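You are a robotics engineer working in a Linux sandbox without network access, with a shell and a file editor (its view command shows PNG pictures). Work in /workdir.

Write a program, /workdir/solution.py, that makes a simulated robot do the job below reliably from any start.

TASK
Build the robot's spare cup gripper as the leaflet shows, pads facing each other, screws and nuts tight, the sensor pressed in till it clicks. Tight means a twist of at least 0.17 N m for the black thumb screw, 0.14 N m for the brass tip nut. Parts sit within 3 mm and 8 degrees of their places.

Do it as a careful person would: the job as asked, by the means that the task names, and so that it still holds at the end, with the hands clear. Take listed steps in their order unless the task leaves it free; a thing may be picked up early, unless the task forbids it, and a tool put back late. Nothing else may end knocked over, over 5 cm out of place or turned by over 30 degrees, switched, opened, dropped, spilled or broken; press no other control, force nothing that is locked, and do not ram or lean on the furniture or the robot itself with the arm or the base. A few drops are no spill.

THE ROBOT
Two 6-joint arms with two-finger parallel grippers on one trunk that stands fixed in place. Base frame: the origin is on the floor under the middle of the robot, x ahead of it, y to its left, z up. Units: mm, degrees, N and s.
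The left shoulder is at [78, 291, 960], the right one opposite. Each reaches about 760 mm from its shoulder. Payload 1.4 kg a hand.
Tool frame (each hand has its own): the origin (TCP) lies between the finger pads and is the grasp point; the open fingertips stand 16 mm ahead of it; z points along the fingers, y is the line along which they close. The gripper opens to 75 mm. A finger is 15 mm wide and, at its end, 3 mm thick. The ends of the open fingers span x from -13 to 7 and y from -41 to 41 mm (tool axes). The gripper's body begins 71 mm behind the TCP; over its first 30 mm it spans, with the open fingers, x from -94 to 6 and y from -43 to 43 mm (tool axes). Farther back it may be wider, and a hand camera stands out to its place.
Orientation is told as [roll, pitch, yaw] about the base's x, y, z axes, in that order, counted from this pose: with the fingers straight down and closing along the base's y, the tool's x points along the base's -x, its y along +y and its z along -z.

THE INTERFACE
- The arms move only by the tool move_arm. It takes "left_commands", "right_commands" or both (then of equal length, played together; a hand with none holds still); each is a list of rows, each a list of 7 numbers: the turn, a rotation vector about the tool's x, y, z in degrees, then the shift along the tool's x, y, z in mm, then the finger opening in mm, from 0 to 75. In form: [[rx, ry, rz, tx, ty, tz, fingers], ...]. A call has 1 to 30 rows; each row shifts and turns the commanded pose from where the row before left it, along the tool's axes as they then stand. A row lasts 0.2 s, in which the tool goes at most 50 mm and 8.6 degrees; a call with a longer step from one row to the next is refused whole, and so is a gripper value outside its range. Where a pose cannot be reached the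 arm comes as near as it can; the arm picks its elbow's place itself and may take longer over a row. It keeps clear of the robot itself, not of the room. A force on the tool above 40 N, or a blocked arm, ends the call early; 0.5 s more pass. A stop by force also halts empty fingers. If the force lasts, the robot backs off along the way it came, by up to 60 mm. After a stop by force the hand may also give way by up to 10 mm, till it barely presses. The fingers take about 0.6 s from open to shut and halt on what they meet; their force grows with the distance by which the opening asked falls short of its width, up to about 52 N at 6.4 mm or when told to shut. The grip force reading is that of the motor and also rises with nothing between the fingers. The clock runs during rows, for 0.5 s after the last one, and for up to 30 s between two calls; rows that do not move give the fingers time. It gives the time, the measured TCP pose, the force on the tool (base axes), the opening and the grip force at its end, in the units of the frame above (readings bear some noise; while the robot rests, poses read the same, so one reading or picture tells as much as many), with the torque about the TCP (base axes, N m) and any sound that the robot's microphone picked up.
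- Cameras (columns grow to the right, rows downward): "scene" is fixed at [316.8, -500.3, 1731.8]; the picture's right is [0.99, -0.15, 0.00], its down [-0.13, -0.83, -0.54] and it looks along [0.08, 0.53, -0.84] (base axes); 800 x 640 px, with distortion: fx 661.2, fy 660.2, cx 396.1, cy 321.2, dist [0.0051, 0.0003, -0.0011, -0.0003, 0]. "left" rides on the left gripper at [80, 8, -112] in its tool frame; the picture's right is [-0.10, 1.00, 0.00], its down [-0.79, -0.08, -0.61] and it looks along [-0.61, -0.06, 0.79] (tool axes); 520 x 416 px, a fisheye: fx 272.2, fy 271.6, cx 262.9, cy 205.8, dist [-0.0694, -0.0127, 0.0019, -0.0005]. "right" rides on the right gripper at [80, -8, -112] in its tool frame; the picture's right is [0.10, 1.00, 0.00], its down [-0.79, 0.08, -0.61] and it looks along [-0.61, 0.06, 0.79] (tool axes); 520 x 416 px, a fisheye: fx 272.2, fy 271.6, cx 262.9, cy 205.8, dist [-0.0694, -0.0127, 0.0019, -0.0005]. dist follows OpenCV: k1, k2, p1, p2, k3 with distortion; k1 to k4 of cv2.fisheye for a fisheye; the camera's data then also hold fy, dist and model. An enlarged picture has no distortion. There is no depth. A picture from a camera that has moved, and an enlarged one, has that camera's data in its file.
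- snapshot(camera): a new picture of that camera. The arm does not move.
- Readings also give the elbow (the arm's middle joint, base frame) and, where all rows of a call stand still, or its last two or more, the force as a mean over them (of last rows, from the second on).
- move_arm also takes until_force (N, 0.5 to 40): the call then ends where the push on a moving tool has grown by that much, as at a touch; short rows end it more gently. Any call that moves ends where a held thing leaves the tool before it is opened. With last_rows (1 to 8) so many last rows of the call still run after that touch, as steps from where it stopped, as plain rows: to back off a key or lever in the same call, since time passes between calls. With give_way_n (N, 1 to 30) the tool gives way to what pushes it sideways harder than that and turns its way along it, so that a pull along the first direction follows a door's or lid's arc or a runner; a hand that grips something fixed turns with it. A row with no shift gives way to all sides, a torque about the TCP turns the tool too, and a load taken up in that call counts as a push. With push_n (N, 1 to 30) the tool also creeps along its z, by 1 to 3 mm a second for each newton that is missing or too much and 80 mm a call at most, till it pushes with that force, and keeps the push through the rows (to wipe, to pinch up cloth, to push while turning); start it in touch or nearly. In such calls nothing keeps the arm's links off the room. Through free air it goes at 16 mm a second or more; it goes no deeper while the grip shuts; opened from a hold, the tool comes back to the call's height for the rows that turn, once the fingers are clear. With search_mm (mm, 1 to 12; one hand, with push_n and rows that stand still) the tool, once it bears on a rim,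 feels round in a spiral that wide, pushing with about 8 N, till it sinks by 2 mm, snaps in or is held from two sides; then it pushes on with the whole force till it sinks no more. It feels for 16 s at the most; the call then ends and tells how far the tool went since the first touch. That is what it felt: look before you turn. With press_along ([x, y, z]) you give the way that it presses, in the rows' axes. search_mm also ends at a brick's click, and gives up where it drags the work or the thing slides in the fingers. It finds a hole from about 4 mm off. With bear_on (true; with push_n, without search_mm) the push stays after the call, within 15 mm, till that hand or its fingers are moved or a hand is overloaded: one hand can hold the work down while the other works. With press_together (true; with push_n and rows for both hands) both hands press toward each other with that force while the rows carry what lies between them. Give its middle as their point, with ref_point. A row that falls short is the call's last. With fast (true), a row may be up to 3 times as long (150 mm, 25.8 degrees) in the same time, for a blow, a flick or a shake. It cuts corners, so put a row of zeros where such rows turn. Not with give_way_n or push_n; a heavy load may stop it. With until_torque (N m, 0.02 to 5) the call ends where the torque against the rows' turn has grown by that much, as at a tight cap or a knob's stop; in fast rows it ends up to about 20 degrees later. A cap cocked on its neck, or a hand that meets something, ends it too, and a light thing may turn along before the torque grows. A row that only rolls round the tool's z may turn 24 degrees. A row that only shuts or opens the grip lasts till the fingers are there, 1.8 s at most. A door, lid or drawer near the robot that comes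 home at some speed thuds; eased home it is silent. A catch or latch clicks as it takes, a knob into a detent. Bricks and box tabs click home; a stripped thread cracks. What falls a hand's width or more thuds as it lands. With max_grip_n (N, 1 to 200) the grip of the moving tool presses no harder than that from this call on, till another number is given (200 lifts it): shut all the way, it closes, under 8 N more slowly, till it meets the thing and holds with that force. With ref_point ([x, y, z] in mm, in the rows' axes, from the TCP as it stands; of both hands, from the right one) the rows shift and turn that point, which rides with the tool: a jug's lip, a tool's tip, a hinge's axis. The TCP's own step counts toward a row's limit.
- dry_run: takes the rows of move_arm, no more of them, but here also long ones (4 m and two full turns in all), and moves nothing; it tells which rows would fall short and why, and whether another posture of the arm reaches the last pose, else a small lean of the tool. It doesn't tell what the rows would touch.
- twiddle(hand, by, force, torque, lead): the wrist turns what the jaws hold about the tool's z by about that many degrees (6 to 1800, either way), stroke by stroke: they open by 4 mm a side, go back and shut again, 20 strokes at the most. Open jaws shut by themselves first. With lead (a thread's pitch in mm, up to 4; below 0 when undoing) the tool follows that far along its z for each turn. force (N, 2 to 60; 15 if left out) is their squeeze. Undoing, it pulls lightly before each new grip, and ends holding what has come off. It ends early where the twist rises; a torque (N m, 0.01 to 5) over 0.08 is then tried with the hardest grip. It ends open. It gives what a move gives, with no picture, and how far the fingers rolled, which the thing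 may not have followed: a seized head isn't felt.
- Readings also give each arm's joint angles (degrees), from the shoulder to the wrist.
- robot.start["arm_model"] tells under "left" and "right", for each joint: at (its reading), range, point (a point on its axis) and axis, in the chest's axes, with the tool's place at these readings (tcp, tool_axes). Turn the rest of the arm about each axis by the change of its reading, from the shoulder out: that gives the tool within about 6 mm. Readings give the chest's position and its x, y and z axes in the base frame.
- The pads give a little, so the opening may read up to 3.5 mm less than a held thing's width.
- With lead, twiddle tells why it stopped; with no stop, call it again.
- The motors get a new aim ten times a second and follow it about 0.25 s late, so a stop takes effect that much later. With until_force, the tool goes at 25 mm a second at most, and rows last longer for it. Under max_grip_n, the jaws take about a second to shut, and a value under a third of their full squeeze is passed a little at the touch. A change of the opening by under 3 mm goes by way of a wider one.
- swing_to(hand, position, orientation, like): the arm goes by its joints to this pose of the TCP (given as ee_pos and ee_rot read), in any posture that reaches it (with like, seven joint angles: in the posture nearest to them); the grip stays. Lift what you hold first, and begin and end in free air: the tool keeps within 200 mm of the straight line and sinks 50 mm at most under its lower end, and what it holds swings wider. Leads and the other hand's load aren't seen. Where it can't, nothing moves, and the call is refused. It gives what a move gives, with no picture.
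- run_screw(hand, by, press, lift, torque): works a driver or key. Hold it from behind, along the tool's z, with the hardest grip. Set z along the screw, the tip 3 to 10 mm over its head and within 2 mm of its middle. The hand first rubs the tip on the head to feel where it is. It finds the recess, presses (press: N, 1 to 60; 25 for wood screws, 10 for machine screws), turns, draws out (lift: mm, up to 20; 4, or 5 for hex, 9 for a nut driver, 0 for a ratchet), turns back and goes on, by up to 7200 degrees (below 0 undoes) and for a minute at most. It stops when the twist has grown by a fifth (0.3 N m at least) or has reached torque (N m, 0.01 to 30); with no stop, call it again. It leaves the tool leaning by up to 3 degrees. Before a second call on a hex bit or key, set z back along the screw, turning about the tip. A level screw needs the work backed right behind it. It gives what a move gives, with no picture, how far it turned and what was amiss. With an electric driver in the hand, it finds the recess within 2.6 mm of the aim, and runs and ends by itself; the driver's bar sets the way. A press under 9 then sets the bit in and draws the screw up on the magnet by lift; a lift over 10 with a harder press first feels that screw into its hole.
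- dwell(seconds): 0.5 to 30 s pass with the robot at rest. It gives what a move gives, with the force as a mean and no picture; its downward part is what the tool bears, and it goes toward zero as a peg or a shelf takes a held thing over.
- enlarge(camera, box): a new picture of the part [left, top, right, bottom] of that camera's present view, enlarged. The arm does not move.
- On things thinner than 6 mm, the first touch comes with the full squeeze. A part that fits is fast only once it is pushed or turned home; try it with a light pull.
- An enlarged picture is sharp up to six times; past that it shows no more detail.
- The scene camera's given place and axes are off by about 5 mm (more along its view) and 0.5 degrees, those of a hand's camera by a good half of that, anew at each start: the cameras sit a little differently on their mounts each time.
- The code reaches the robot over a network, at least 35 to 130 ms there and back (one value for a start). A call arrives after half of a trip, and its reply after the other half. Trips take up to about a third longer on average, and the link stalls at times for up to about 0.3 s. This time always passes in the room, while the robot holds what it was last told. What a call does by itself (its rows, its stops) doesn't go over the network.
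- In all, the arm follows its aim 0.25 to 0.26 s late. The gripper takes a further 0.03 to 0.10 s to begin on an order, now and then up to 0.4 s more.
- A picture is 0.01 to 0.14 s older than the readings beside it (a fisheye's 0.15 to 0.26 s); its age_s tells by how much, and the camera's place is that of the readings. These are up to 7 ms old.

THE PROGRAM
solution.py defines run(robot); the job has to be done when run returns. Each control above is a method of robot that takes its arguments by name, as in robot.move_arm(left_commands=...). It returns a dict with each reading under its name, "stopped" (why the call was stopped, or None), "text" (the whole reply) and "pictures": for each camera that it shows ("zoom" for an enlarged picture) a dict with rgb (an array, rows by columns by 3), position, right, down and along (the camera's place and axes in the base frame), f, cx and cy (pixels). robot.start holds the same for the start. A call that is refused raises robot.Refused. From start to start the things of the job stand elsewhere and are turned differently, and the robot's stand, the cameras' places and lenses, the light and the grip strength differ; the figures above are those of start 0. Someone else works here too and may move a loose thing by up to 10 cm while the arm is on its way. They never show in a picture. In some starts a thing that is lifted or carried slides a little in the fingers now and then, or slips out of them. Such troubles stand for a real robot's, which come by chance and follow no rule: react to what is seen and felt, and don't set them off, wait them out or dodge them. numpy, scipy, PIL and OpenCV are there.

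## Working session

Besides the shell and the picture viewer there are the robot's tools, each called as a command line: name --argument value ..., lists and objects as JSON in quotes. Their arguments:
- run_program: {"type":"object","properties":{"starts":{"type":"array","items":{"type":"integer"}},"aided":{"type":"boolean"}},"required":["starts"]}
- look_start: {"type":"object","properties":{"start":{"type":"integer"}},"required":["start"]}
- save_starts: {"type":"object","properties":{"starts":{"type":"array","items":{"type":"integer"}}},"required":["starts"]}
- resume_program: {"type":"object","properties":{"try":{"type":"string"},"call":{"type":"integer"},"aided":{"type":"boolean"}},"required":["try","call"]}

Start 0 reads:
clock: 0.0
left_ee_pos: [299.1, 151.8, 1028.7]
left_ee_rot: [0.0, -0.4, -0.4]
left_force: [-0.9, 0.3, 0.0]
left_wrist_torque: [0.02, 0.0, 0.02]
left_opening: 75.1
left_gripper_force: 0.0
left_joint angles: [27.8, 11.1, 0.0, 81.2, 87.4, 90.2, 27.4]
left_elbow: [123.0, 267.1, 1219.1]
right_ee_pos: [278.5, -430.0, 983.0]
right_ee_rot: [-0.3, 0.6, -0.5]
right_force: [0.2, 0.6, 0.9]
right_wrist_torque: [0.03, 0.01, 0.02]
right_opening: 75.1
right_gripper_force: 0.1
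right_joint angles: [-26.1, 4.9, 0.0, 98.9, 76.6, 90.6, -25.6]
right_elbow: [98.1, -319.0, 1222.9]
chest position: [0.2, -0.2, 959.9]
chest axes: [[1.0, 0.0, 0.0], [0.0, 1.0, 0.0], [0.0, 0.0, 1.0]]
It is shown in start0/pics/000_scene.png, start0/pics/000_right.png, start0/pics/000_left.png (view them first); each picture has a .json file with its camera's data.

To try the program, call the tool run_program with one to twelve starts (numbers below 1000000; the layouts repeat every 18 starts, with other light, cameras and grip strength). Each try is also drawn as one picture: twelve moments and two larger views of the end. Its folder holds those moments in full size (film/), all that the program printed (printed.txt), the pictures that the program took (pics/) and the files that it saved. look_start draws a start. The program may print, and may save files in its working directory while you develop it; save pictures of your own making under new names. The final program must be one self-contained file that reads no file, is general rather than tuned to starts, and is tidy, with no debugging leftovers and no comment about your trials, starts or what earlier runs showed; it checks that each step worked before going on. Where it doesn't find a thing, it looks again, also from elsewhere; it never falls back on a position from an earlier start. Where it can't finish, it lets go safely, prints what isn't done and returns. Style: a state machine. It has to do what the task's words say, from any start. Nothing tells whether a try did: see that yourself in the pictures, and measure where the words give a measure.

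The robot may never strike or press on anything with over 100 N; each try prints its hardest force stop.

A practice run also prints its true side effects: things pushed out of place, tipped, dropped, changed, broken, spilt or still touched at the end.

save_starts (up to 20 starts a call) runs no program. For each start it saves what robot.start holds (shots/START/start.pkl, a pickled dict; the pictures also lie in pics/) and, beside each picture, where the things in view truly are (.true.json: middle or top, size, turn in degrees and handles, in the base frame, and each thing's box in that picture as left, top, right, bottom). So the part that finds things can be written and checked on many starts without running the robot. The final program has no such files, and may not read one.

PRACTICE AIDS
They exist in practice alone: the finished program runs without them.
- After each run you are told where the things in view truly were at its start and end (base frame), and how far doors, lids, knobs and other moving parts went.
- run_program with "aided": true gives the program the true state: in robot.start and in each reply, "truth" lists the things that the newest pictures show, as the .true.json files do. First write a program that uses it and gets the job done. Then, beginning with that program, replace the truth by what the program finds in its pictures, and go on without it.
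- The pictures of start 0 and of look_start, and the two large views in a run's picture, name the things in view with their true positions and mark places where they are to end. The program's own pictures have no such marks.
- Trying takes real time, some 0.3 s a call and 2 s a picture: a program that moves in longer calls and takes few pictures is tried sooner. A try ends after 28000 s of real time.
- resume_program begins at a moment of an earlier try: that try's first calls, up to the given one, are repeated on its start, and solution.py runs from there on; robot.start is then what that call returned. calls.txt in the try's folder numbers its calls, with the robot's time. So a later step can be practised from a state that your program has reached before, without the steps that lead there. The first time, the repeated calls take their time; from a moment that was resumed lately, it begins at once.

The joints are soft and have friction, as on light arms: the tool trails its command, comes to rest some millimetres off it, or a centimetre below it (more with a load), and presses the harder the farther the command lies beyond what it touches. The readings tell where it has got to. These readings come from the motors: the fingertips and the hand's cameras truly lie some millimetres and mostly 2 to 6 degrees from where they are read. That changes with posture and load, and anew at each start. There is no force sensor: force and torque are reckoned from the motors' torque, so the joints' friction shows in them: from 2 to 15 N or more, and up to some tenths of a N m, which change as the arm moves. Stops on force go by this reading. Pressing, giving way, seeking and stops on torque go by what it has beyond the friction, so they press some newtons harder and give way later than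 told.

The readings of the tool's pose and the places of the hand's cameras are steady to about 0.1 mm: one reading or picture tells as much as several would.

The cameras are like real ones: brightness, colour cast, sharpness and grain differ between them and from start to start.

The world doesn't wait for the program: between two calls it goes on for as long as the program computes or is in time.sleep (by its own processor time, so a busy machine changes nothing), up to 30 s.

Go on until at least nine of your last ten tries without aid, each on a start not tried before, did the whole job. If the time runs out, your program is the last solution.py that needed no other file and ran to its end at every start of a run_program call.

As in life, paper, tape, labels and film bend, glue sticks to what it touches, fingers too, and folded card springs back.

```bash
cd /workdir && ls -laR . | head -50 && cat start0/pics/*.json; nproc; free -g; python3 -V; python3 -c "import cv2, scipy, numpy; print(cv2.__version__, scipy.__version__, numpy.__version__)"
```

```text
.:
total 16
drwxr-xr-x  4 agent agent 4096 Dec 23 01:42 .
drwxr-xr-x 22 root  root  4096 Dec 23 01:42 ..
drwxr-xr-x  2 agent agent 4096 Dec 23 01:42 pics
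drwxr-xr-x  3 agent agent 4096 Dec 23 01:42 start0

./pics:
total 8
drwxr-xr-x 2 agent agent 4096 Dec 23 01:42 .
drwxr-xr-x 4 agent agent 4096 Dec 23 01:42 ..

./start0:
total 12
drwxr-xr-x 3 agent agent 4096 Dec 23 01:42 .
drwxr-xr-x 4 agent agent 4096 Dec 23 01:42 ..
drwxr-xr-x 2 agent agent 4096 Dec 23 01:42 pics

./start0/pics:
total 1180
drwxr-xr-x 2 agent agent   4096 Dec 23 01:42 .
drwxr-xr-x 3 agent agent   4096 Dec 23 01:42 ..
-rw-r--r-- 1 agent agent    275 Jan  1  1970 000_left.json
-rw-r--r-- 1 agent agent 301534 Jan  1  1970 000_left.png
-rw-r--r-- 1 agent agent    272 Jan  1  1970 000_right.json
-rw-r--r-- 1 agent agent 269451 Jan  1  1970 000_right.png
-rw-r--r-- 1 agent agent    275 Jan  1  1970 000_scene.json
-rw-r--r-- 1 agent agent 611201 Jan  1  1970 000_scene.png
{"position": [217.4, 159.9, 1138.9], "right": [0.1052, 0.9944, 0.0013], "down": [0.7826, -0.0835, 0.6169], "along": [0.6136, -0.0639, -0.7871], "f": 272.2, "cx": 262.9, "cy": 205.8, "fy": 271.6, "dist": [-0.0694, -0.0127, 0.0019, -0.0005], "model": "fisheye", "age_s": 0.183}{"position": [199.1, -437.5, 1096.6], "right": [-0.0874, 0.9962, -0.0037], "down": [0.7952, 0.0721, 0.602], "along": [0.6, 0.0496, -0.7984], "f": 272.2, "cx": 262.9, "cy": 205.8, "fy": 271.6, "dist": [-0.0694, -0.0127, 0.0019, -0.0005], "model": "fisheye", "age_s": 0.219}{"position": [316.8, -500.3, 1731.8], "right": [0.9885, -0.151, 0.0], "down": [-0.1275, -0.8346, -0.5359], "along": [0.0809, 0.5298, -0.8443], "f": 661.2, "cx": 396.1, "cy": 321.2, "fy": 660.2, "dist": [0.0051, 0.0003, -0.0011, -0.0003, 0], "model": "radial", "age_s": 0.029}2
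               total        used        free      shared  buff/cache   available
Mem:               3           0           3           0           0           3
Swap:              0           0           0
Python 3.13.15
4.12.0 1.16.1 2.3.5
```

View /workdir/start0/pics/000_scene.png

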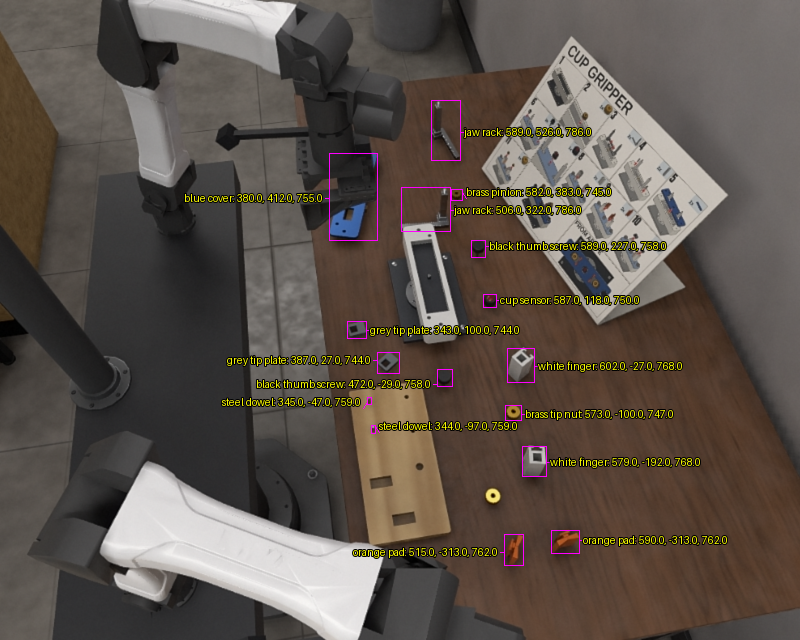

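View /workdir/start0/pics/000_right.png

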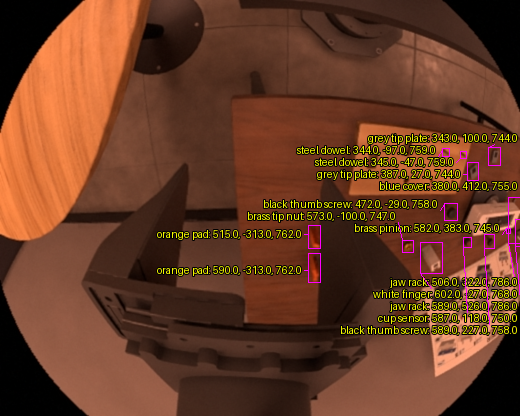

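View /workdir/start0/pics/000_left.png

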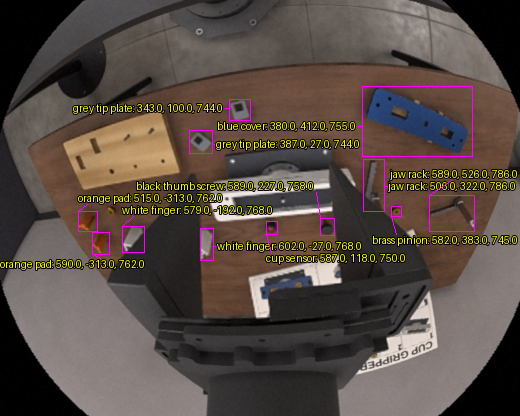

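```bash
cd /workdir && cat > solution.py <<'EOF'
import pickle
from PIL import Image
def run(robot):
    s = robot.start
    print(s.keys())
    print(s.get("text"))
    print(s.get("arm_model"))
    for t in s.get("truth", []): print(t)
    boxes = [[470,30,735,330],[520,40,650,150],[480,100,610,210],[570,90,700,200],[610,140,740,250],[520,160,650,270],[540,220,670,330],[360,215,500,350],[400,90,500,240],[340,380,480,550],[460,330,600,450],[470,440,600,580]]
    for i,b in enumerate(boxes):
        r = robot.enlarge(camera="scene", box=b)
        print(i, r["text"], {k:(v if k!='rgb' else v.shape) for k,v in r["pictures"]["zoom"].items()})
EOF
```

```text
(no output)
```

run_program --starts '[0]' --aided true

```text
start 0: the program ran to its end; ended at 1 s after 12 calls; force stops 0; side effects: none; picture: runs/001_start0/film.png
truly, at the start (base frame, mm): brass pinion middle [582.0, 383.0, 745.0], turned 159.0 degrees; blue cover middle [380.0, 412.0, 755.0], turned -108.0 degrees; jaw rack middle [506.0, 322.0, 786.0], turned -5.0 degrees; steel dowel middle [345.0, -47.0, 759.0], turned -90.0 degrees; white finger middle [602.0, -27.0, 768.0], turned -149.0 degrees; orange pad middle [590.0, -313.0, 762.0], turned 102.0 degrees; grey tip plate middle [343.0, 100.0, 744.0], turned -174.0 degrees; jaw rack middle [589.0, 526.0, 786.0], turned 101.0 degrees; steel dowel middle [344.0, -97.0, 759.0], turned -90.0 degrees; white finger middle [579.0, -192.0, 768.0], turned -102.0 degrees; orange pad middle [515.0, -313.0, 762.0], turned 151.0 degrees; grey tip plate middle [387.0, 27.0, 744.0], turned -143.0 degrees; cup sensor middle [587.0, 118.0, 750.0], turned -161.0 degrees; black thumb screw middle [589.0, 227.0, 758.0], turned 81.0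 degrees; brass tip nut middle [573.0, -100.0, 747.0], turned -66.0 degrees; black thumb screw middle [472.0, -29.0, 758.0], turned 167.0 degrees
truly, at the end (base frame, mm): brass pinion middle [582.0, 383.0, 745.0], turned 159.0 degrees; blue cover middle [380.0, 412.0, 755.0], turned -108.0 degrees; jaw rack middle [506.0, 322.0, 786.0], turned -5.0 degrees; steel dowel middle [345.0, -47.0, 759.0], turned -90.0 degrees; white finger middle [602.0, -27.0, 768.0], turned -149.0 degrees; orange pad middle [590.0, -313.0, 762.0], turned 102.0 degrees; grey tip plate middle [343.0, 100.0, 744.0], turned -174.0 degrees; jaw rack middle [589.0, 526.0, 786.0], turned 101.0 degrees; steel dowel middle [344.0, -97.0, 759.0], turned -90.0 degrees; white finger middle [579.0, -192.0, 768.0], turned -102.0 degrees; orange pad middle [515.0, -313.0, 762.0], turned 151.0 degrees; grey tip plate middle [387.0, 27.0, 744.0], turned -143.0 degrees; cup sensor middle [587.0, 118.0, 750.0], turned -161.0 degrees; black thumb screw middle [589.0, 227.0, 758.0], turned 81.0 degrees; brass tip nut middle [573.0, -100.0, 747.0], turned -66.0 degrees; black thumb screw middle [472.0, -29.0, 758.0], turned 167.0 degrees
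': 1344.4, 'age_s': 0.022, 'rgb': (640, 800, 3)}
4 5.81 times; it has an f, cx and cy of its own {'position': array([ 316.8, -500.3, 1731.8]), 'right': array([ 0.9885, -0.151 ,  0.    ]), 'down': array([-0.1275, -0.8346, -0.5359]), 'along': array([ 0.0809,  0.5298, -0.8443]), 'f': 3842.2, 'cx': -1218.9, 'cy': 1052.3, 'age_s': 0.048, 'rgb': (640, 800, 3)}
5 5.82 times; it has an f, cx and cy of its own {'position': array([ 316.8, -500.3, 1731.8]), 'right': array([ 0.9885, -0.151 ,  0.    ]), 'down': array([-0.1275, -0.8346, -0.5359]), 'along': array([ 0.0809,  0.5298, -0.8443]), 'f': 3845.0, 'cx': -698.0, 'cy': 937.3, 'age_s': 0.042, 'rgb': (640, 800, 3)}
6 5.81 times; it has an f, cx and cy of its own {'position': array([ 316.8, -500.3, 1731.8]), 'right': array([ 0.9885, -0.151 ,  0.    ]), 'down': array([-0.1275, -0.8346, -0.5359]), 'along': array([ 0.0809,  0.5298, -0.8443]), 'f': 3842.2, 'cx': -813.3, 'cy': 588.1, 'age_s': 0.045, 'rgb': (640, 800, 3)}
7 4.73 times; it has an f, cx and cy of its own {'position': array([ 316.8, -500.3, 1731.8]), 'right': array([ 0.9885, -0.151 ,  0.    ]), 'down': array([-0.1275, -0.8346, -0.5359]), 'along': array([ 0.0809,  0.5298, -0.8443]), 'f': 3129.4, 'cx': 239.4, 'cy': 503.2, 'age_s': 0.028, 'rgb': (640, 800, 3)}
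8 4.27 times; it has an f, cx and cy of its own {'position': array([ 316.8, -500.3, 1731.8]), 'right': array([ 0.9885, -0.151 ,  0.    ]), 'down': array([-0.1275, -0.8346, -0.5359]), 'along': array([ 0.0809,  0.5298, -0.8443]), 'f': 2823.6, 'cx': 169.7, 'cy': 986.9, 'age_s': 0.021, 'rgb': (640, 800, 3)}
9 3.76 times; it has an f, cx and cy of its own {'position': array([ 316.8, -500.3, 1731.8]), 'right': array([ 0.9885, -0.151 ,  0.    ]), 'down': array([-0.1275, -0.8346, -0.5359]), 'along': array([ 0.0809,  0.5298, -0.8443]), 'f': 2484.2, 'cx': 347.6, 'cy': -221.5, 'age_s': 0.025, 'rgb': (640, 800, 3)}
10 5.32 times; it has an f, cx and cy of its own {'position': array([ 316.8, -500.3, 1731.8]), 'right': array([ 0.9885, -0.151 ,  0.    ]), 'down': array([-0.1275, -0.8346, -0.5359]), 'along': array([ 0.0809,  0.5298, -0.8443]), 'f': 3519.0, 'cx': -312.9, 'cy': -47.1, 'age_s': 0.018, 'rgb': (640, 800, 3)}
11 4.56 times; it has an f, cx and cy of its own {'position': array([ 316.8, -500.3, 1731.8]), 'right': array([ 0.9885, -0.151 ,  0.    ]), 'down': array([-0.1275, -0.8346, -0.5359]), 'along': array([ 0.0809,  0.5298, -0.8443]), 'f': 3015.8, 'cx': -233.9, 'cy': -543.1, 'age_s': 0.021, 'rgb': (640, 800, 3)}
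```

save_starts --starts '[0,1,2,3,4,5,6,7,8,9,10,11,12,13,14,15,16,17]'

```text
shots/0: start.pkl, pics/000_scene.true.json, pics/000_right.true.json, pics/000_left.true.json
shots/1: start.pkl, pics/000_scene.true.json, pics/000_right.true.json, pics/000_left.true.json
shots/2: start.pkl, pics/000_scene.true.json, pics/000_right.true.json, pics/000_left.true.json
shots/3: start.pkl, pics/000_scene.true.json, pics/000_right.true.json, pics/000_left.true.json
shots/4: start.pkl, pics/000_scene.true.json, pics/000_right.true.json, pics/000_left.true.json
shots/5: start.pkl, pics/000_scene.true.json, pics/000_right.true.json, pics/000_left.true.json
shots/6: start.pkl, pics/000_scene.true.json, pics/000_right.true.json, pics/000_left.true.json
shots/7: start.pkl, pics/000_scene.true.json, pics/000_right.true.json, pics/000_left.true.json
shots/8: start.pkl, pics/000_scene.true.json, pics/000_right.true.json, pics/000_left.true.json
shots/9: start.pkl, pics/000_scene.true.json, pics/000_right.true.json, pics/000_left.true.json
shots/10: start.pkl, pics/000_scene.true.json, pics/000_right.true.json, pics/000_left.true.json
shots/11: start.pkl, pics/000_scene.true.json, pics/000_right.true.json, pics/000_left.true.json
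shots/12: start.pkl, pics/000_scene.true.json, pics/000_right.true.json, pics/000_left.true.json
shots/13: start.pkl, pics/000_scene.true.json, pics/000_right.true.json, pics/000_left.true.json
shots/14: start.pkl, pics/000_scene.true.json, pics/000_right.true.json, pics/000_left.true.json
shots/15: start.pkl, pics/000_scene.true.json, pics/000_right.true.json, pics/000_left.true.json
shots/16: start.pkl, pics/000_scene.true.json, pics/000_right.true.json, pics/000_left.true.json
shots/17: start.pkl, pics/000_scene.true.json, pics/000_right.true.json, pics/000_left.true.json
```

```bash
cd /workdir && ls -R runs/001_start0 | head -60; head -c 9000 runs/001_start0/printed.txt; cat shots/0/pics/000_scene.true.json
```

```text
runs/001_start0:
calls.txt
film
film.png
pics
printed.txt
solution.py

runs/001_start0/film:
00_0s.png
01_0s.png
02_0s.png
03_0s.png
04_0s.png
05_0s.png
06_1s.png
07_1s.png
08_1s.png
09_1s.png
10_1s.png
11_1s.png

runs/001_start0/pics:
000_left.json
000_left.png
000_right.json
000_right.png
000_scene.json
000_scene.png
001_zoom.json
001_zoom.png
002_zoom.json
002_zoom.png
003_zoom.json
003_zoom.png
004_zoom.json
004_zoom.png
005_zoom.json
005_zoom.png
006_zoom.json
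006_zoom.png
007_zoom.json
007_zoom.png
008_zoom.json
008_zoom.png
009_zoom.json
009_zoom.png
010_zoom.json
010_zoom.png
011_zoom.json
011_zoom.png
012_zoom.json
012_zoom.png
dict_keys(['stopped', 'text', 'clock', 'left_ee_pos', 'left_ee_rot', 'left_force', 'left_wrist_torque', 'left_opening', 'left_gripper_force', 'left_joint angles', 'left_elbow', 'right_ee_pos', 'right_ee_rot', 'right_force', 'right_wrist_torque', 'right_opening', 'right_gripper_force', 'right_joint angles', 'right_elbow', 'chest position', 'chest axes', 'truth', 'pictures', 'arm_model'])
clock: 0.0
left_ee_pos: [299.1, 151.8, 1028.7]
left_ee_rot: [0.0, -0.4, -0.4]
left_force: [-0.9, 0.3, 0.0]
left_wrist_torque: [0.02, 0.0, 0.02]
left_opening: 75.1
left_gripper_force: 0.0
left_joint angles: [27.8, 11.1, 0.0, 81.2, 87.4, 90.2, 27.4]
left_elbow: [123.0, 267.1, 1219.1]
right_ee_pos: [278.5, -430.0, 983.0]
right_ee_rot: [-0.3, 0.6, -0.5]
right_force: [0.2, 0.6, 0.9]
right_wrist_torque: [0.03, 0.01, 0.02]
right_opening: 75.1
right_gripper_force: 0.1
right_joint angles: [-26.1, 4.9, 0.0, 98.9, 76.6, 90.6, -25.6]
right_elbow: [98.1, -319.0, 1222.9]
chest position: [0.2, -0.2, 959.9]
chest axes: [[1.0, 0.0, 0.0], [0.0, 1.0, 0.0], [0.0, 0.0, 1.0]]
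{'left': {'at': [27.78, 11.12, 0.0, 81.17, 87.37, 90.19, 27.38], 'range': [[-148.0, 173.0], [-88.0, 118.0], [0.0, 0.0], [2.0, 175.0], [-88.0, 88.0], [2.0, 178.0], [-118.0, 118.0]], 'point': [[60.0, 300.0, -40.9], [77.7, 290.7, 0.0], [77.7, 290.7, 0.0], [122.7, 266.9, 259.0], [341.5, 151.7, 309.2], [376.8, 133.1, 235.5], [342.1, 151.5, 199.9]], 'axis': [[0.0, 0.0, -1.0], [0.4661, 0.8847, 0.0], [0.0, 0.0, 0.0], [0.4661, 0.8847, 0.0], [0.4661, 0.8847, 0.0], [0.8847, -0.4661, 0.006], [-0.0069, -0.0001, 1.0]], 'slides': [False, False, False, False, False, False, False], 'tcp': [299.0, 151.8, 68.6], 'tool_axes': [[-1.0, 0.0069, -0.0069], [0.0069, 1.0, 0.0001], [0.0069, 0.0001, -1.0]]}, 'right': {'at': [-26.12, 4.95, 0.0, 98.87, 76.63, 90.57, -25.57], 'range': [[-148.0, 173.0], [-88.0, 118.0], [0.0, 0.0], [2.0, 175.0], [-88.0, 88.0], [2.0, 178.0], [-118.0, 118.0]], 'point': [[60.0, -300.0, -40.9], [78.0, -308.8, 0.0], [78.0, -308.8, 0.0], [98.4, -318.8, 263.0], [324.9, -429.8, 262.8], [359.8, -447.0, 188.5], [324.0, -429.8, 153.5]], 'axis': [[0.0, 0.0, 1.0], [0.4402, 0.8979, 0.0], [0.0, 0.0, 0.0], [0.4402, 0.8979, 0.0], [0.4402, 0.8979, 0.0], [-0.8979, 0.4402, 0.0078], [-0.0113, -0.0055, -0.9999]], 'slides': [False, False, False, False, False, False, False], 'tcp': [278.5, -430.1, 23.0], 'tool_axes': [[-0.9999, 0.0096, 0.0113], [0.0095, 0.9999, -0.0056], [-0.0113, -0.0055, -0.9999]]}}
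{'name': 'brass pinion', 'centre': [582.0, 383.0, 745.0], 'size': [19.0, 19.0, 9.0], 'yaw': 159.0, 'tilt': 0, 'foot_top_z': [740.0, 749.0]}
{'name': 'blue cover', 'centre': [380.0, 412.0, 755.0], 'size': [228.0, 56.0, 6.0], 'yaw': -108.0, 'tilt': 0, 'foot_top_z': [752.0, 758.0]}
{'name': 'jaw rack', 'centre': [506.0, 322.0, 786.0], 'size': [93.0, 28.0, 93.0], 'yaw': -5.0, 'tilt': 0, 'foot_top_z': [740.0, 833.0]}
{'name': 'steel dowel', 'centre': [345.0, -47.0, 759.0], 'size': [6.0, 6.0, 26.0], 'yaw': -90.0, 'tilt': 0, 'foot_top_z': [746.0, 772.0]}
{'name': 'white finger', 'centre': [602.0, -27.0, 768.0], 'size': [27.0, 24.0, 56.0], 'yaw': -149.0, 'tilt': 0, 'foot_top_z': [740.0, 796.0]}
{'name': 'orange pad', 'centre': [590.0, -313.0, 762.0], 'size': [15.0, 32.0, 45.0], 'yaw': 102.0, 'tilt': 0, 'foot_top_z': [740.0, 785.0]}
{'name': 'grey tip plate', 'centre': [343.0, 100.0, 744.0], 'size': [30.0, 24.0, 9.0], 'yaw': -174.0, 'tilt': 0, 'foot_top_z': [740.0, 749.0]}
{'name': 'jaw rack', 'centre': [589.0, 526.0, 786.0], 'size': [93.0, 28.0, 93.0], 'yaw': 101.0, 'tilt': 0, 'foot_top_z': [740.0, 833.0]}
{'name': 'steel dowel', 'centre': [344.0, -97.0, 759.0], 'size': [6.0, 6.0, 26.0], 'yaw': -90.0, 'tilt': 0, 'foot_top_z': [746.0, 772.0]}
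{'name': 'white finger', 'centre': [579.0, -192.0, 768.0], 'size': [27.0, 24.0, 56.0], 'yaw': -102.0, 'tilt': 0, 'foot_top_z': [740.0, 796.0]}
{'name': 'orange pad', 'centre': [515.0, -313.0, 762.0], 'size': [15.0, 32.0, 45.0], 'yaw': 151.0, 'tilt': 0, 'foot_top_z': [740.0, 785.0]}
{'name': 'grey tip plate', 'centre': [387.0, 27.0, 744.0], 'size': [30.0, 24.0, 9.0], 'yaw': -143.0, 'tilt': 0, 'foot_top_z': [740.0, 749.0]}
{'name': 'cup sensor', 'centre': [587.0, 118.0, 750.0], 'size': [22.0, 22.0, 20.0], 'yaw': -161.0, 'tilt': 0, 'foot_top_z': [740.0, 759.0]}
{'name': 'black thumb screw', 'centre': [589.0, 227.0, 758.0], 'size': [24.0, 24.0, 36.0], 'yaw': 81.0, 'tilt': 0, 'foot_top_z': [740.0, 776.0]}
{'name': 'brass tip nut', 'centre': [573.0, -100.0, 747.0], 'size': [22.0, 22.0, 14.0], 'yaw': -66.0, 'tilt': 0, 'foot_top_z': [740.0, 754.0]}
{'name': 'black thumb screw', 'centre': [472.0, -29.0, 758.0], 'size': [24.0, 24.0, 36.0], 'yaw': 167.0, 'tilt': 0, 'foot_top_z': [740.0, 776.0]}
0 2.13 times; it has an f, cx and cy of its own {'position': array([ 316.8, -500.3, 1731.8]), 'right': array([ 0.9885, -0.151 ,  0.    ]), 'down': array([-0.1275, -0.8346, -0.5359]), 'along': array([ 0.0809,  0.5298, -0.8443]), 'f': 1411.0, 'cx': -40.1, 'cy': 620.7, 'age_s': 0.032, 'rgb': (640, 800, 3)}
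1 5.82 times; it has an f, cx and cy of its own {'position': array([ 316.8, -500.3, 1731.8]), 'right': array([ 0.9885, -0.151 ,  0.    ]), 'down': array([-0.1275, -0.8346, -0.5359]), 'along': array([ 0.0809,  0.5298, -0.8443]), 'f': 3850.7, 'cx': -698.9, 'cy': 1636.2, 'age_s': 0.035, 'rgb': (640, 800, 3)}
2 5.82 times; it has an f, cx and cy of its own {'position': array([ 316.8, -500.3, 1731.8]), 'right': array([ 0.9885, -0.151 ,  0.    ]), 'down': array([-0.1275, -0.8346, -0.5359]), 'along': array([ 0.0809,  0.5298, -0.8443]), 'f': 3847.9, 'cx': -465.9, 'cy': 1286.9, 'age_s': 0.039, 'rgb': (640, 800, 3)}
3 5.82 times; it has an f, cx and cy of its own {'position': array([ 316.8, -500.3, 1731.8]), 'right': array([ 0.9885, -0.151 ,  0.    ]), 'down': array([-0.1275, -0.8346, -0.5359]), 'along': array([ 0.0809,  0.5298, -0.8443]), 'f': 3847.9, 'cx': -988.7, 'cy': 1344.4, 'age_s': 0.022, 'rgb': (640, 800, 3)}
4 5.81 times; it has an f, cx and cy of its own {'position': array([ 316.8, -500.3, 1731.8]), 'right': array([ 0.9885, -0.151 ,  0.    ]), 'down': array([-0.1275, -0.8346, -0.5359]), 'along': array([ 0.0809,  0.5298, -0.8443]), 'f': 3842.2, 'cx': -1218.9, 'cy': 1052.3, 'age_s': 0.048, 'rgb': (640, 800, 3)}
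5 5.82 times; it has an f, cx and cy of its own {'position': array([ 316.8, -500.3, 1731.8]), 'right': array([ 0.9885, -0.151 ,  0.    ]), 'down': array([-0.1275, -0.8346, -0.5359]), 'along': array([ 0.0809,  0.5298, -0.8443]), 'f': 3845.0, 'cx': -698.0, 'cy': 937.3, 'age_s': 0.042, 'rgb': (640, 800, 3)}
6 5.81 times; it has an f, cx and cy of its own {'position': array([ 316.8, -500.3, 1731.8]), 'right': array([ 0.9885, -0.151 ,  0.    ]), 'down': array([-0.1275, -0.8346, -0.5359]), 'along': array([ 0.0809,  0.5298, -0.8443]), 'f': 3842.2, 'cx': -813.3, 'cy': 588.1, 'age_s': 0.045, 'rgb': (640, 800, 3)}
7 4.73 times; it has an f, cx and cy of its own {'position': array([ 316.8, -500.3, 1731.8]), 'right': array([ 0.9885, -0.151 ,  0.    ]), 'down': array([-0.1275, -0.8346, -0.5359]), 'along': array([ 0.0809,  0.5298, -0.8443]), 'f': 3129.4, 'cx': 239.4, 'cy': 503.2, 'age_s': 0.028, 'rgb': (640, 800, 3)}
8 4.27 times; it has an f, cx and cy of its own {'position': array([ 316.8, -500.3, 1731.8]), 'right': array([ 0.9885, -0.151 ,  0.    ]), 'down': array([-0.1275, -0.8346, -0.5359]), 'along': array([ 0.0809,  0.5298, -0.8443]), 'f': 2823.6, 'cx': 169.7, 'cy': 986.9, 'age_s': 0.021, 'rgb': (640, 800, 3)}
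9 3.76 times; it has an f, cx and cy of its own {'position': array([ 316.8, -500.3, 1731.8]), 'right': array([ 0.9885, -0.151 ,  0.    ]), 'down': array([-0.1275, -0.8346, -0.5359]), 'along': array([ 0.0809,  0.5298, -0.8443]), 'f': 2484.2, 'cx': 347.6, 'cy': -221.5, 'age_s': 0.025, 'rgb': (640, 800, 3)}
10 5.32 times; it has an f, cx and cy of its own {'position': array([ 316.8, -500.3, 1731.8]), 'right': array([ 0.9885, -0.151 ,  0.    ]), 'down': array([-0.1275, -0.8346, -0.5359]), 'along': array([ 0.0809,  0.5298, -0.8443]), 'f': 3519.0, 'cx': -312.9, 'cy': -47.1, 'age_s': 0.018, 'rgb': (640, 800, 3)}
11 4.56 times; it has an f, cx and cy of its own {'position': array([ 316.8, -500.3, 1731.8]), 'right': array([ 0.9885, -0.151 ,  0.    ]), 'down': array([-0.1275, -0.8346, -0.5359]), 'along': array([ 0.0809,  0.5298, -0.8443]), 'f': 3015.8, 'cx': -233.9, 'cy': -543.1, 'age_s': 0.021, 'rgb': (640, 800, 3)}
{"time_s": 0.0, "things": [{"name": "brass pinion", "centre": [582.0, 383.0, 745.0], "size": [19.0, 19.0, 9.0], "yaw": 159.0, "tilt": 0, "foot_top_z": [740.0, 749.0], "box": [451, 189, 462, 200]}, {"name": "blue cover", "centre": [380.0, 412.0, 755.0], "size": [228.0, 56.0, 6.0], "yaw": -108.0, "tilt": 0, "foot_top_z": [752.0, 758.0], "box": [329, 153, 377, 240]}, {"name": "jaw rack", "centre": [506.0, 322.0, 786.0], "size": [93.0, 28.0, 93.0], "yaw": -5.0, "tilt": 0, "foot_top_z": [740.0, 833.0], "box": [401, 187, 450, 231]}, {"name": "steel dowel", "centre": [345.0, -47.0, 759.0], "size": [6.0, 6.0, 26.0], "yaw": -90.0, "tilt": 0, "foot_top_z": [746.0, 772.0], "box": [367, 397, 371, 404]}, {"name": "white finger", "centre": [602.0, -27.0, 768.0], "size": [27.0, 24.0, 56.0], "yaw": -149.0, "tilt": 0, "foot_top_z": [740.0, 796.0], "box": [507, 348, 534, 382]}, {"name":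 "orange pad", "centre": [590.0, -313.0, 762.0], "size": [15.0, 32.0, 45.0], "yaw": 102.0, "tilt": 0, "foot_top_z": [740.0, 785.0], "box": [551, 530, 579, 553]}, {"name": "grey tip plate", "centre": [343.0, 100.0, 744.0], "size": [30.0, 24.0, 9.0], "yaw": -174.0, "tilt": 0, "foot_top_z": [740.0, 749.0], "box": [347, 321, 366, 338]}, {"name": "jaw rack", "centre": [589.0, 526.0, 786.0], "size": [93.0, 28.0, 93.0], "yaw": 101.0, "tilt": 0, "foot_top_z": [740.0, 833.0], "box": [431, 100, 460, 160]}, {"name": "steel dowel", "centre": [344.0, -97.0, 759.0], "size": [6.0, 6.0, 26.0], "yaw": -90.0, "tilt": 0, "foot_top_z": [746.0, 772.0], "box": [371, 425, 375, 433]}, {"name": "white finger", "centre": [579.0, -192.0, 768.0], "size": [27.0, 24.0, 56.0], "yaw": -102.0, "tilt": 0, "foot_top_z": [740.0, 796.0], "box": [522, 446, 546, 476]}, {"name": "orange pad", "centre": [515.0, -313.0, 762.0], "size": [15.0, 32.0, 45.0], "yaw": 151.0, "tilt": 0, "foot_top_z": [740.0, 785.0], "box": [504, 534, 523, 565]}, {"name": "grey tip plate", "centre": [387.0, 27.0, 744.0], "size": [30.0, 24.0, 9.0], "yaw": -143.0, "tilt": 0, "foot_top_z": [740.0, 749.0], "box": [377, 352, 399, 373]}, {"name": "cup sensor", "centre": [587.0, 118.0, 750.0], "size": [22.0, 22.0, 20.0], "yaw": -161.0, "tilt": 0, "foot_top_z": [740.0, 759.0], "box": [483, 294, 496, 307]}, {"name": "black thumb screw", "centre": [589.0, 227.0, 758.0], "size": [24.0, 24.0, 36.0], "yaw": 81.0, "tilt": 0, "foot_top_z": [740.0, 776.0], "box": [471, 240, 485, 257]}, {"name": "brass tip nut", "centre": [573.0, -100.0, 747.0], "size": [22.0, 22.0, 14.0], "yaw": -66.0, "tilt": 0, "foot_top_z": [740.0, 754.0], "box": [505, 405, 521, 420]}, {"name": "black thumb screw", "centre": [472.0, -29.0, 758.0], "size": [24.0, 24.0, 36.0], "yaw":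 167.0, "tilt": 0, "foot_top_z": [740.0, 776.0], "box": [437, 369, 452, 386]}]}
```

View /workdir/runs/001_start0/pics/001_zoom.png

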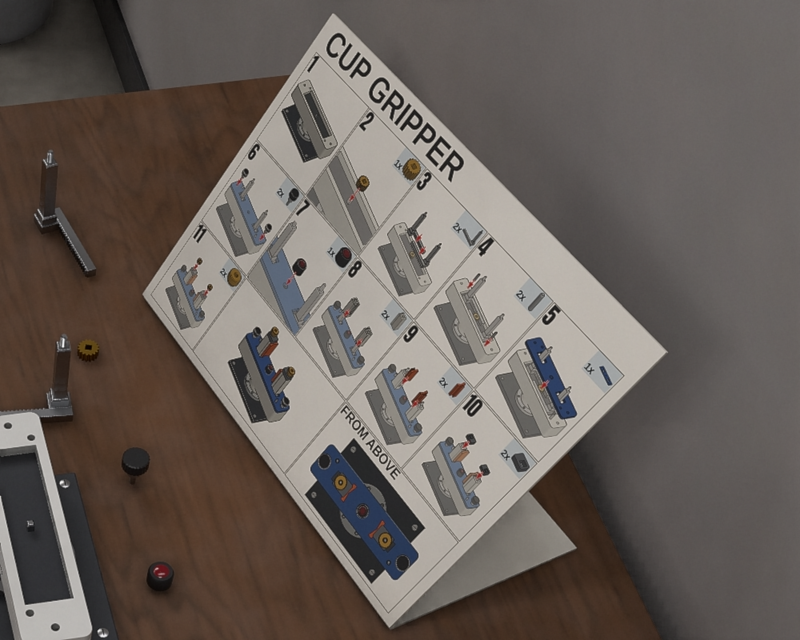

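View /workdir/runs/001_start0/pics/008_zoom.png

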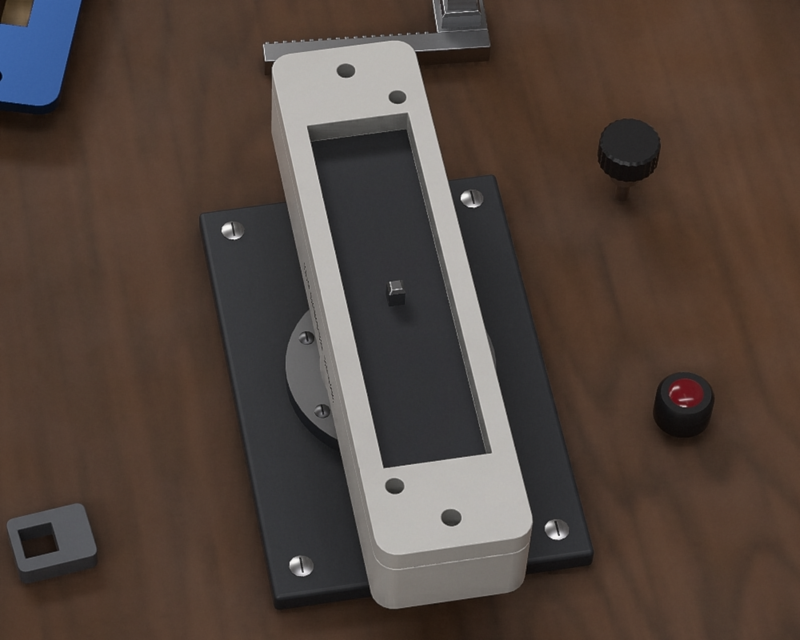

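```bash
cd /workdir && mkdir -p dev view && cat runs/001_start0/pics/002_zoom.json && cat > dev/leaf.py <<'EOF'
import json, cv2, numpy as np
d='runs/001_start0/pics/'
def K(j): return np.array([[j['f'],0,j['cx']],[0,j['f'],j['cy']],[0,0,1]])
j1=json.load(open(d+'001_zoom.json'))
src=np.float32([[334,13],[667,351],[391,628],[142,294]])
W,H=2100,1500
dst=np.float32([[0,0],[W,0],[W,H],[0,H]])
Hm=cv2.getPerspectiveTransform(src,dst)
out=cv2.warpPerspective(cv2.imread(d+'001_zoom.png'),Hm,(W,H),flags=cv2.INTER_CUBIC)
for i in range(2,8):
    j=json.load(open(d+'%03d_zoom.json'%i)); im=cv2.imread(d+'%03d_zoom.png'%i)
    M=Hm@K(j1)@np.linalg.inv(K(j))
    w=cv2.warpPerspective(im,M,(W,H),flags=cv2.INTER_CUBIC)
    m=cv2.warpPerspective(np.ones(im.shape[:2],np.uint8),M,(W,H),flags=cv2.INTER_NEAREST)
    m=cv2.erode(m,np.ones((9,9),np.uint8))>0
    out[m]=w[m]
cv2.imwrite('view/leaf.png',out)
cv2.imwrite('view/leaf_a.png',out[150:620,:1300]); cv2.imwrite('view/leaf_b.png',out[150:620,1200:])
EOF
python3 dev/leaf.py
```

```text
{"position": [316.8, -500.3, 1731.8], "right": [0.9885, -0.151, 0.0], "down": [-0.1275, -0.8346, -0.5359], "along": [0.0809, 0.5298, -0.8443], "f": 3850.7, "cx": -698.9, "cy": 1636.2, "age_s": 0.035}
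```

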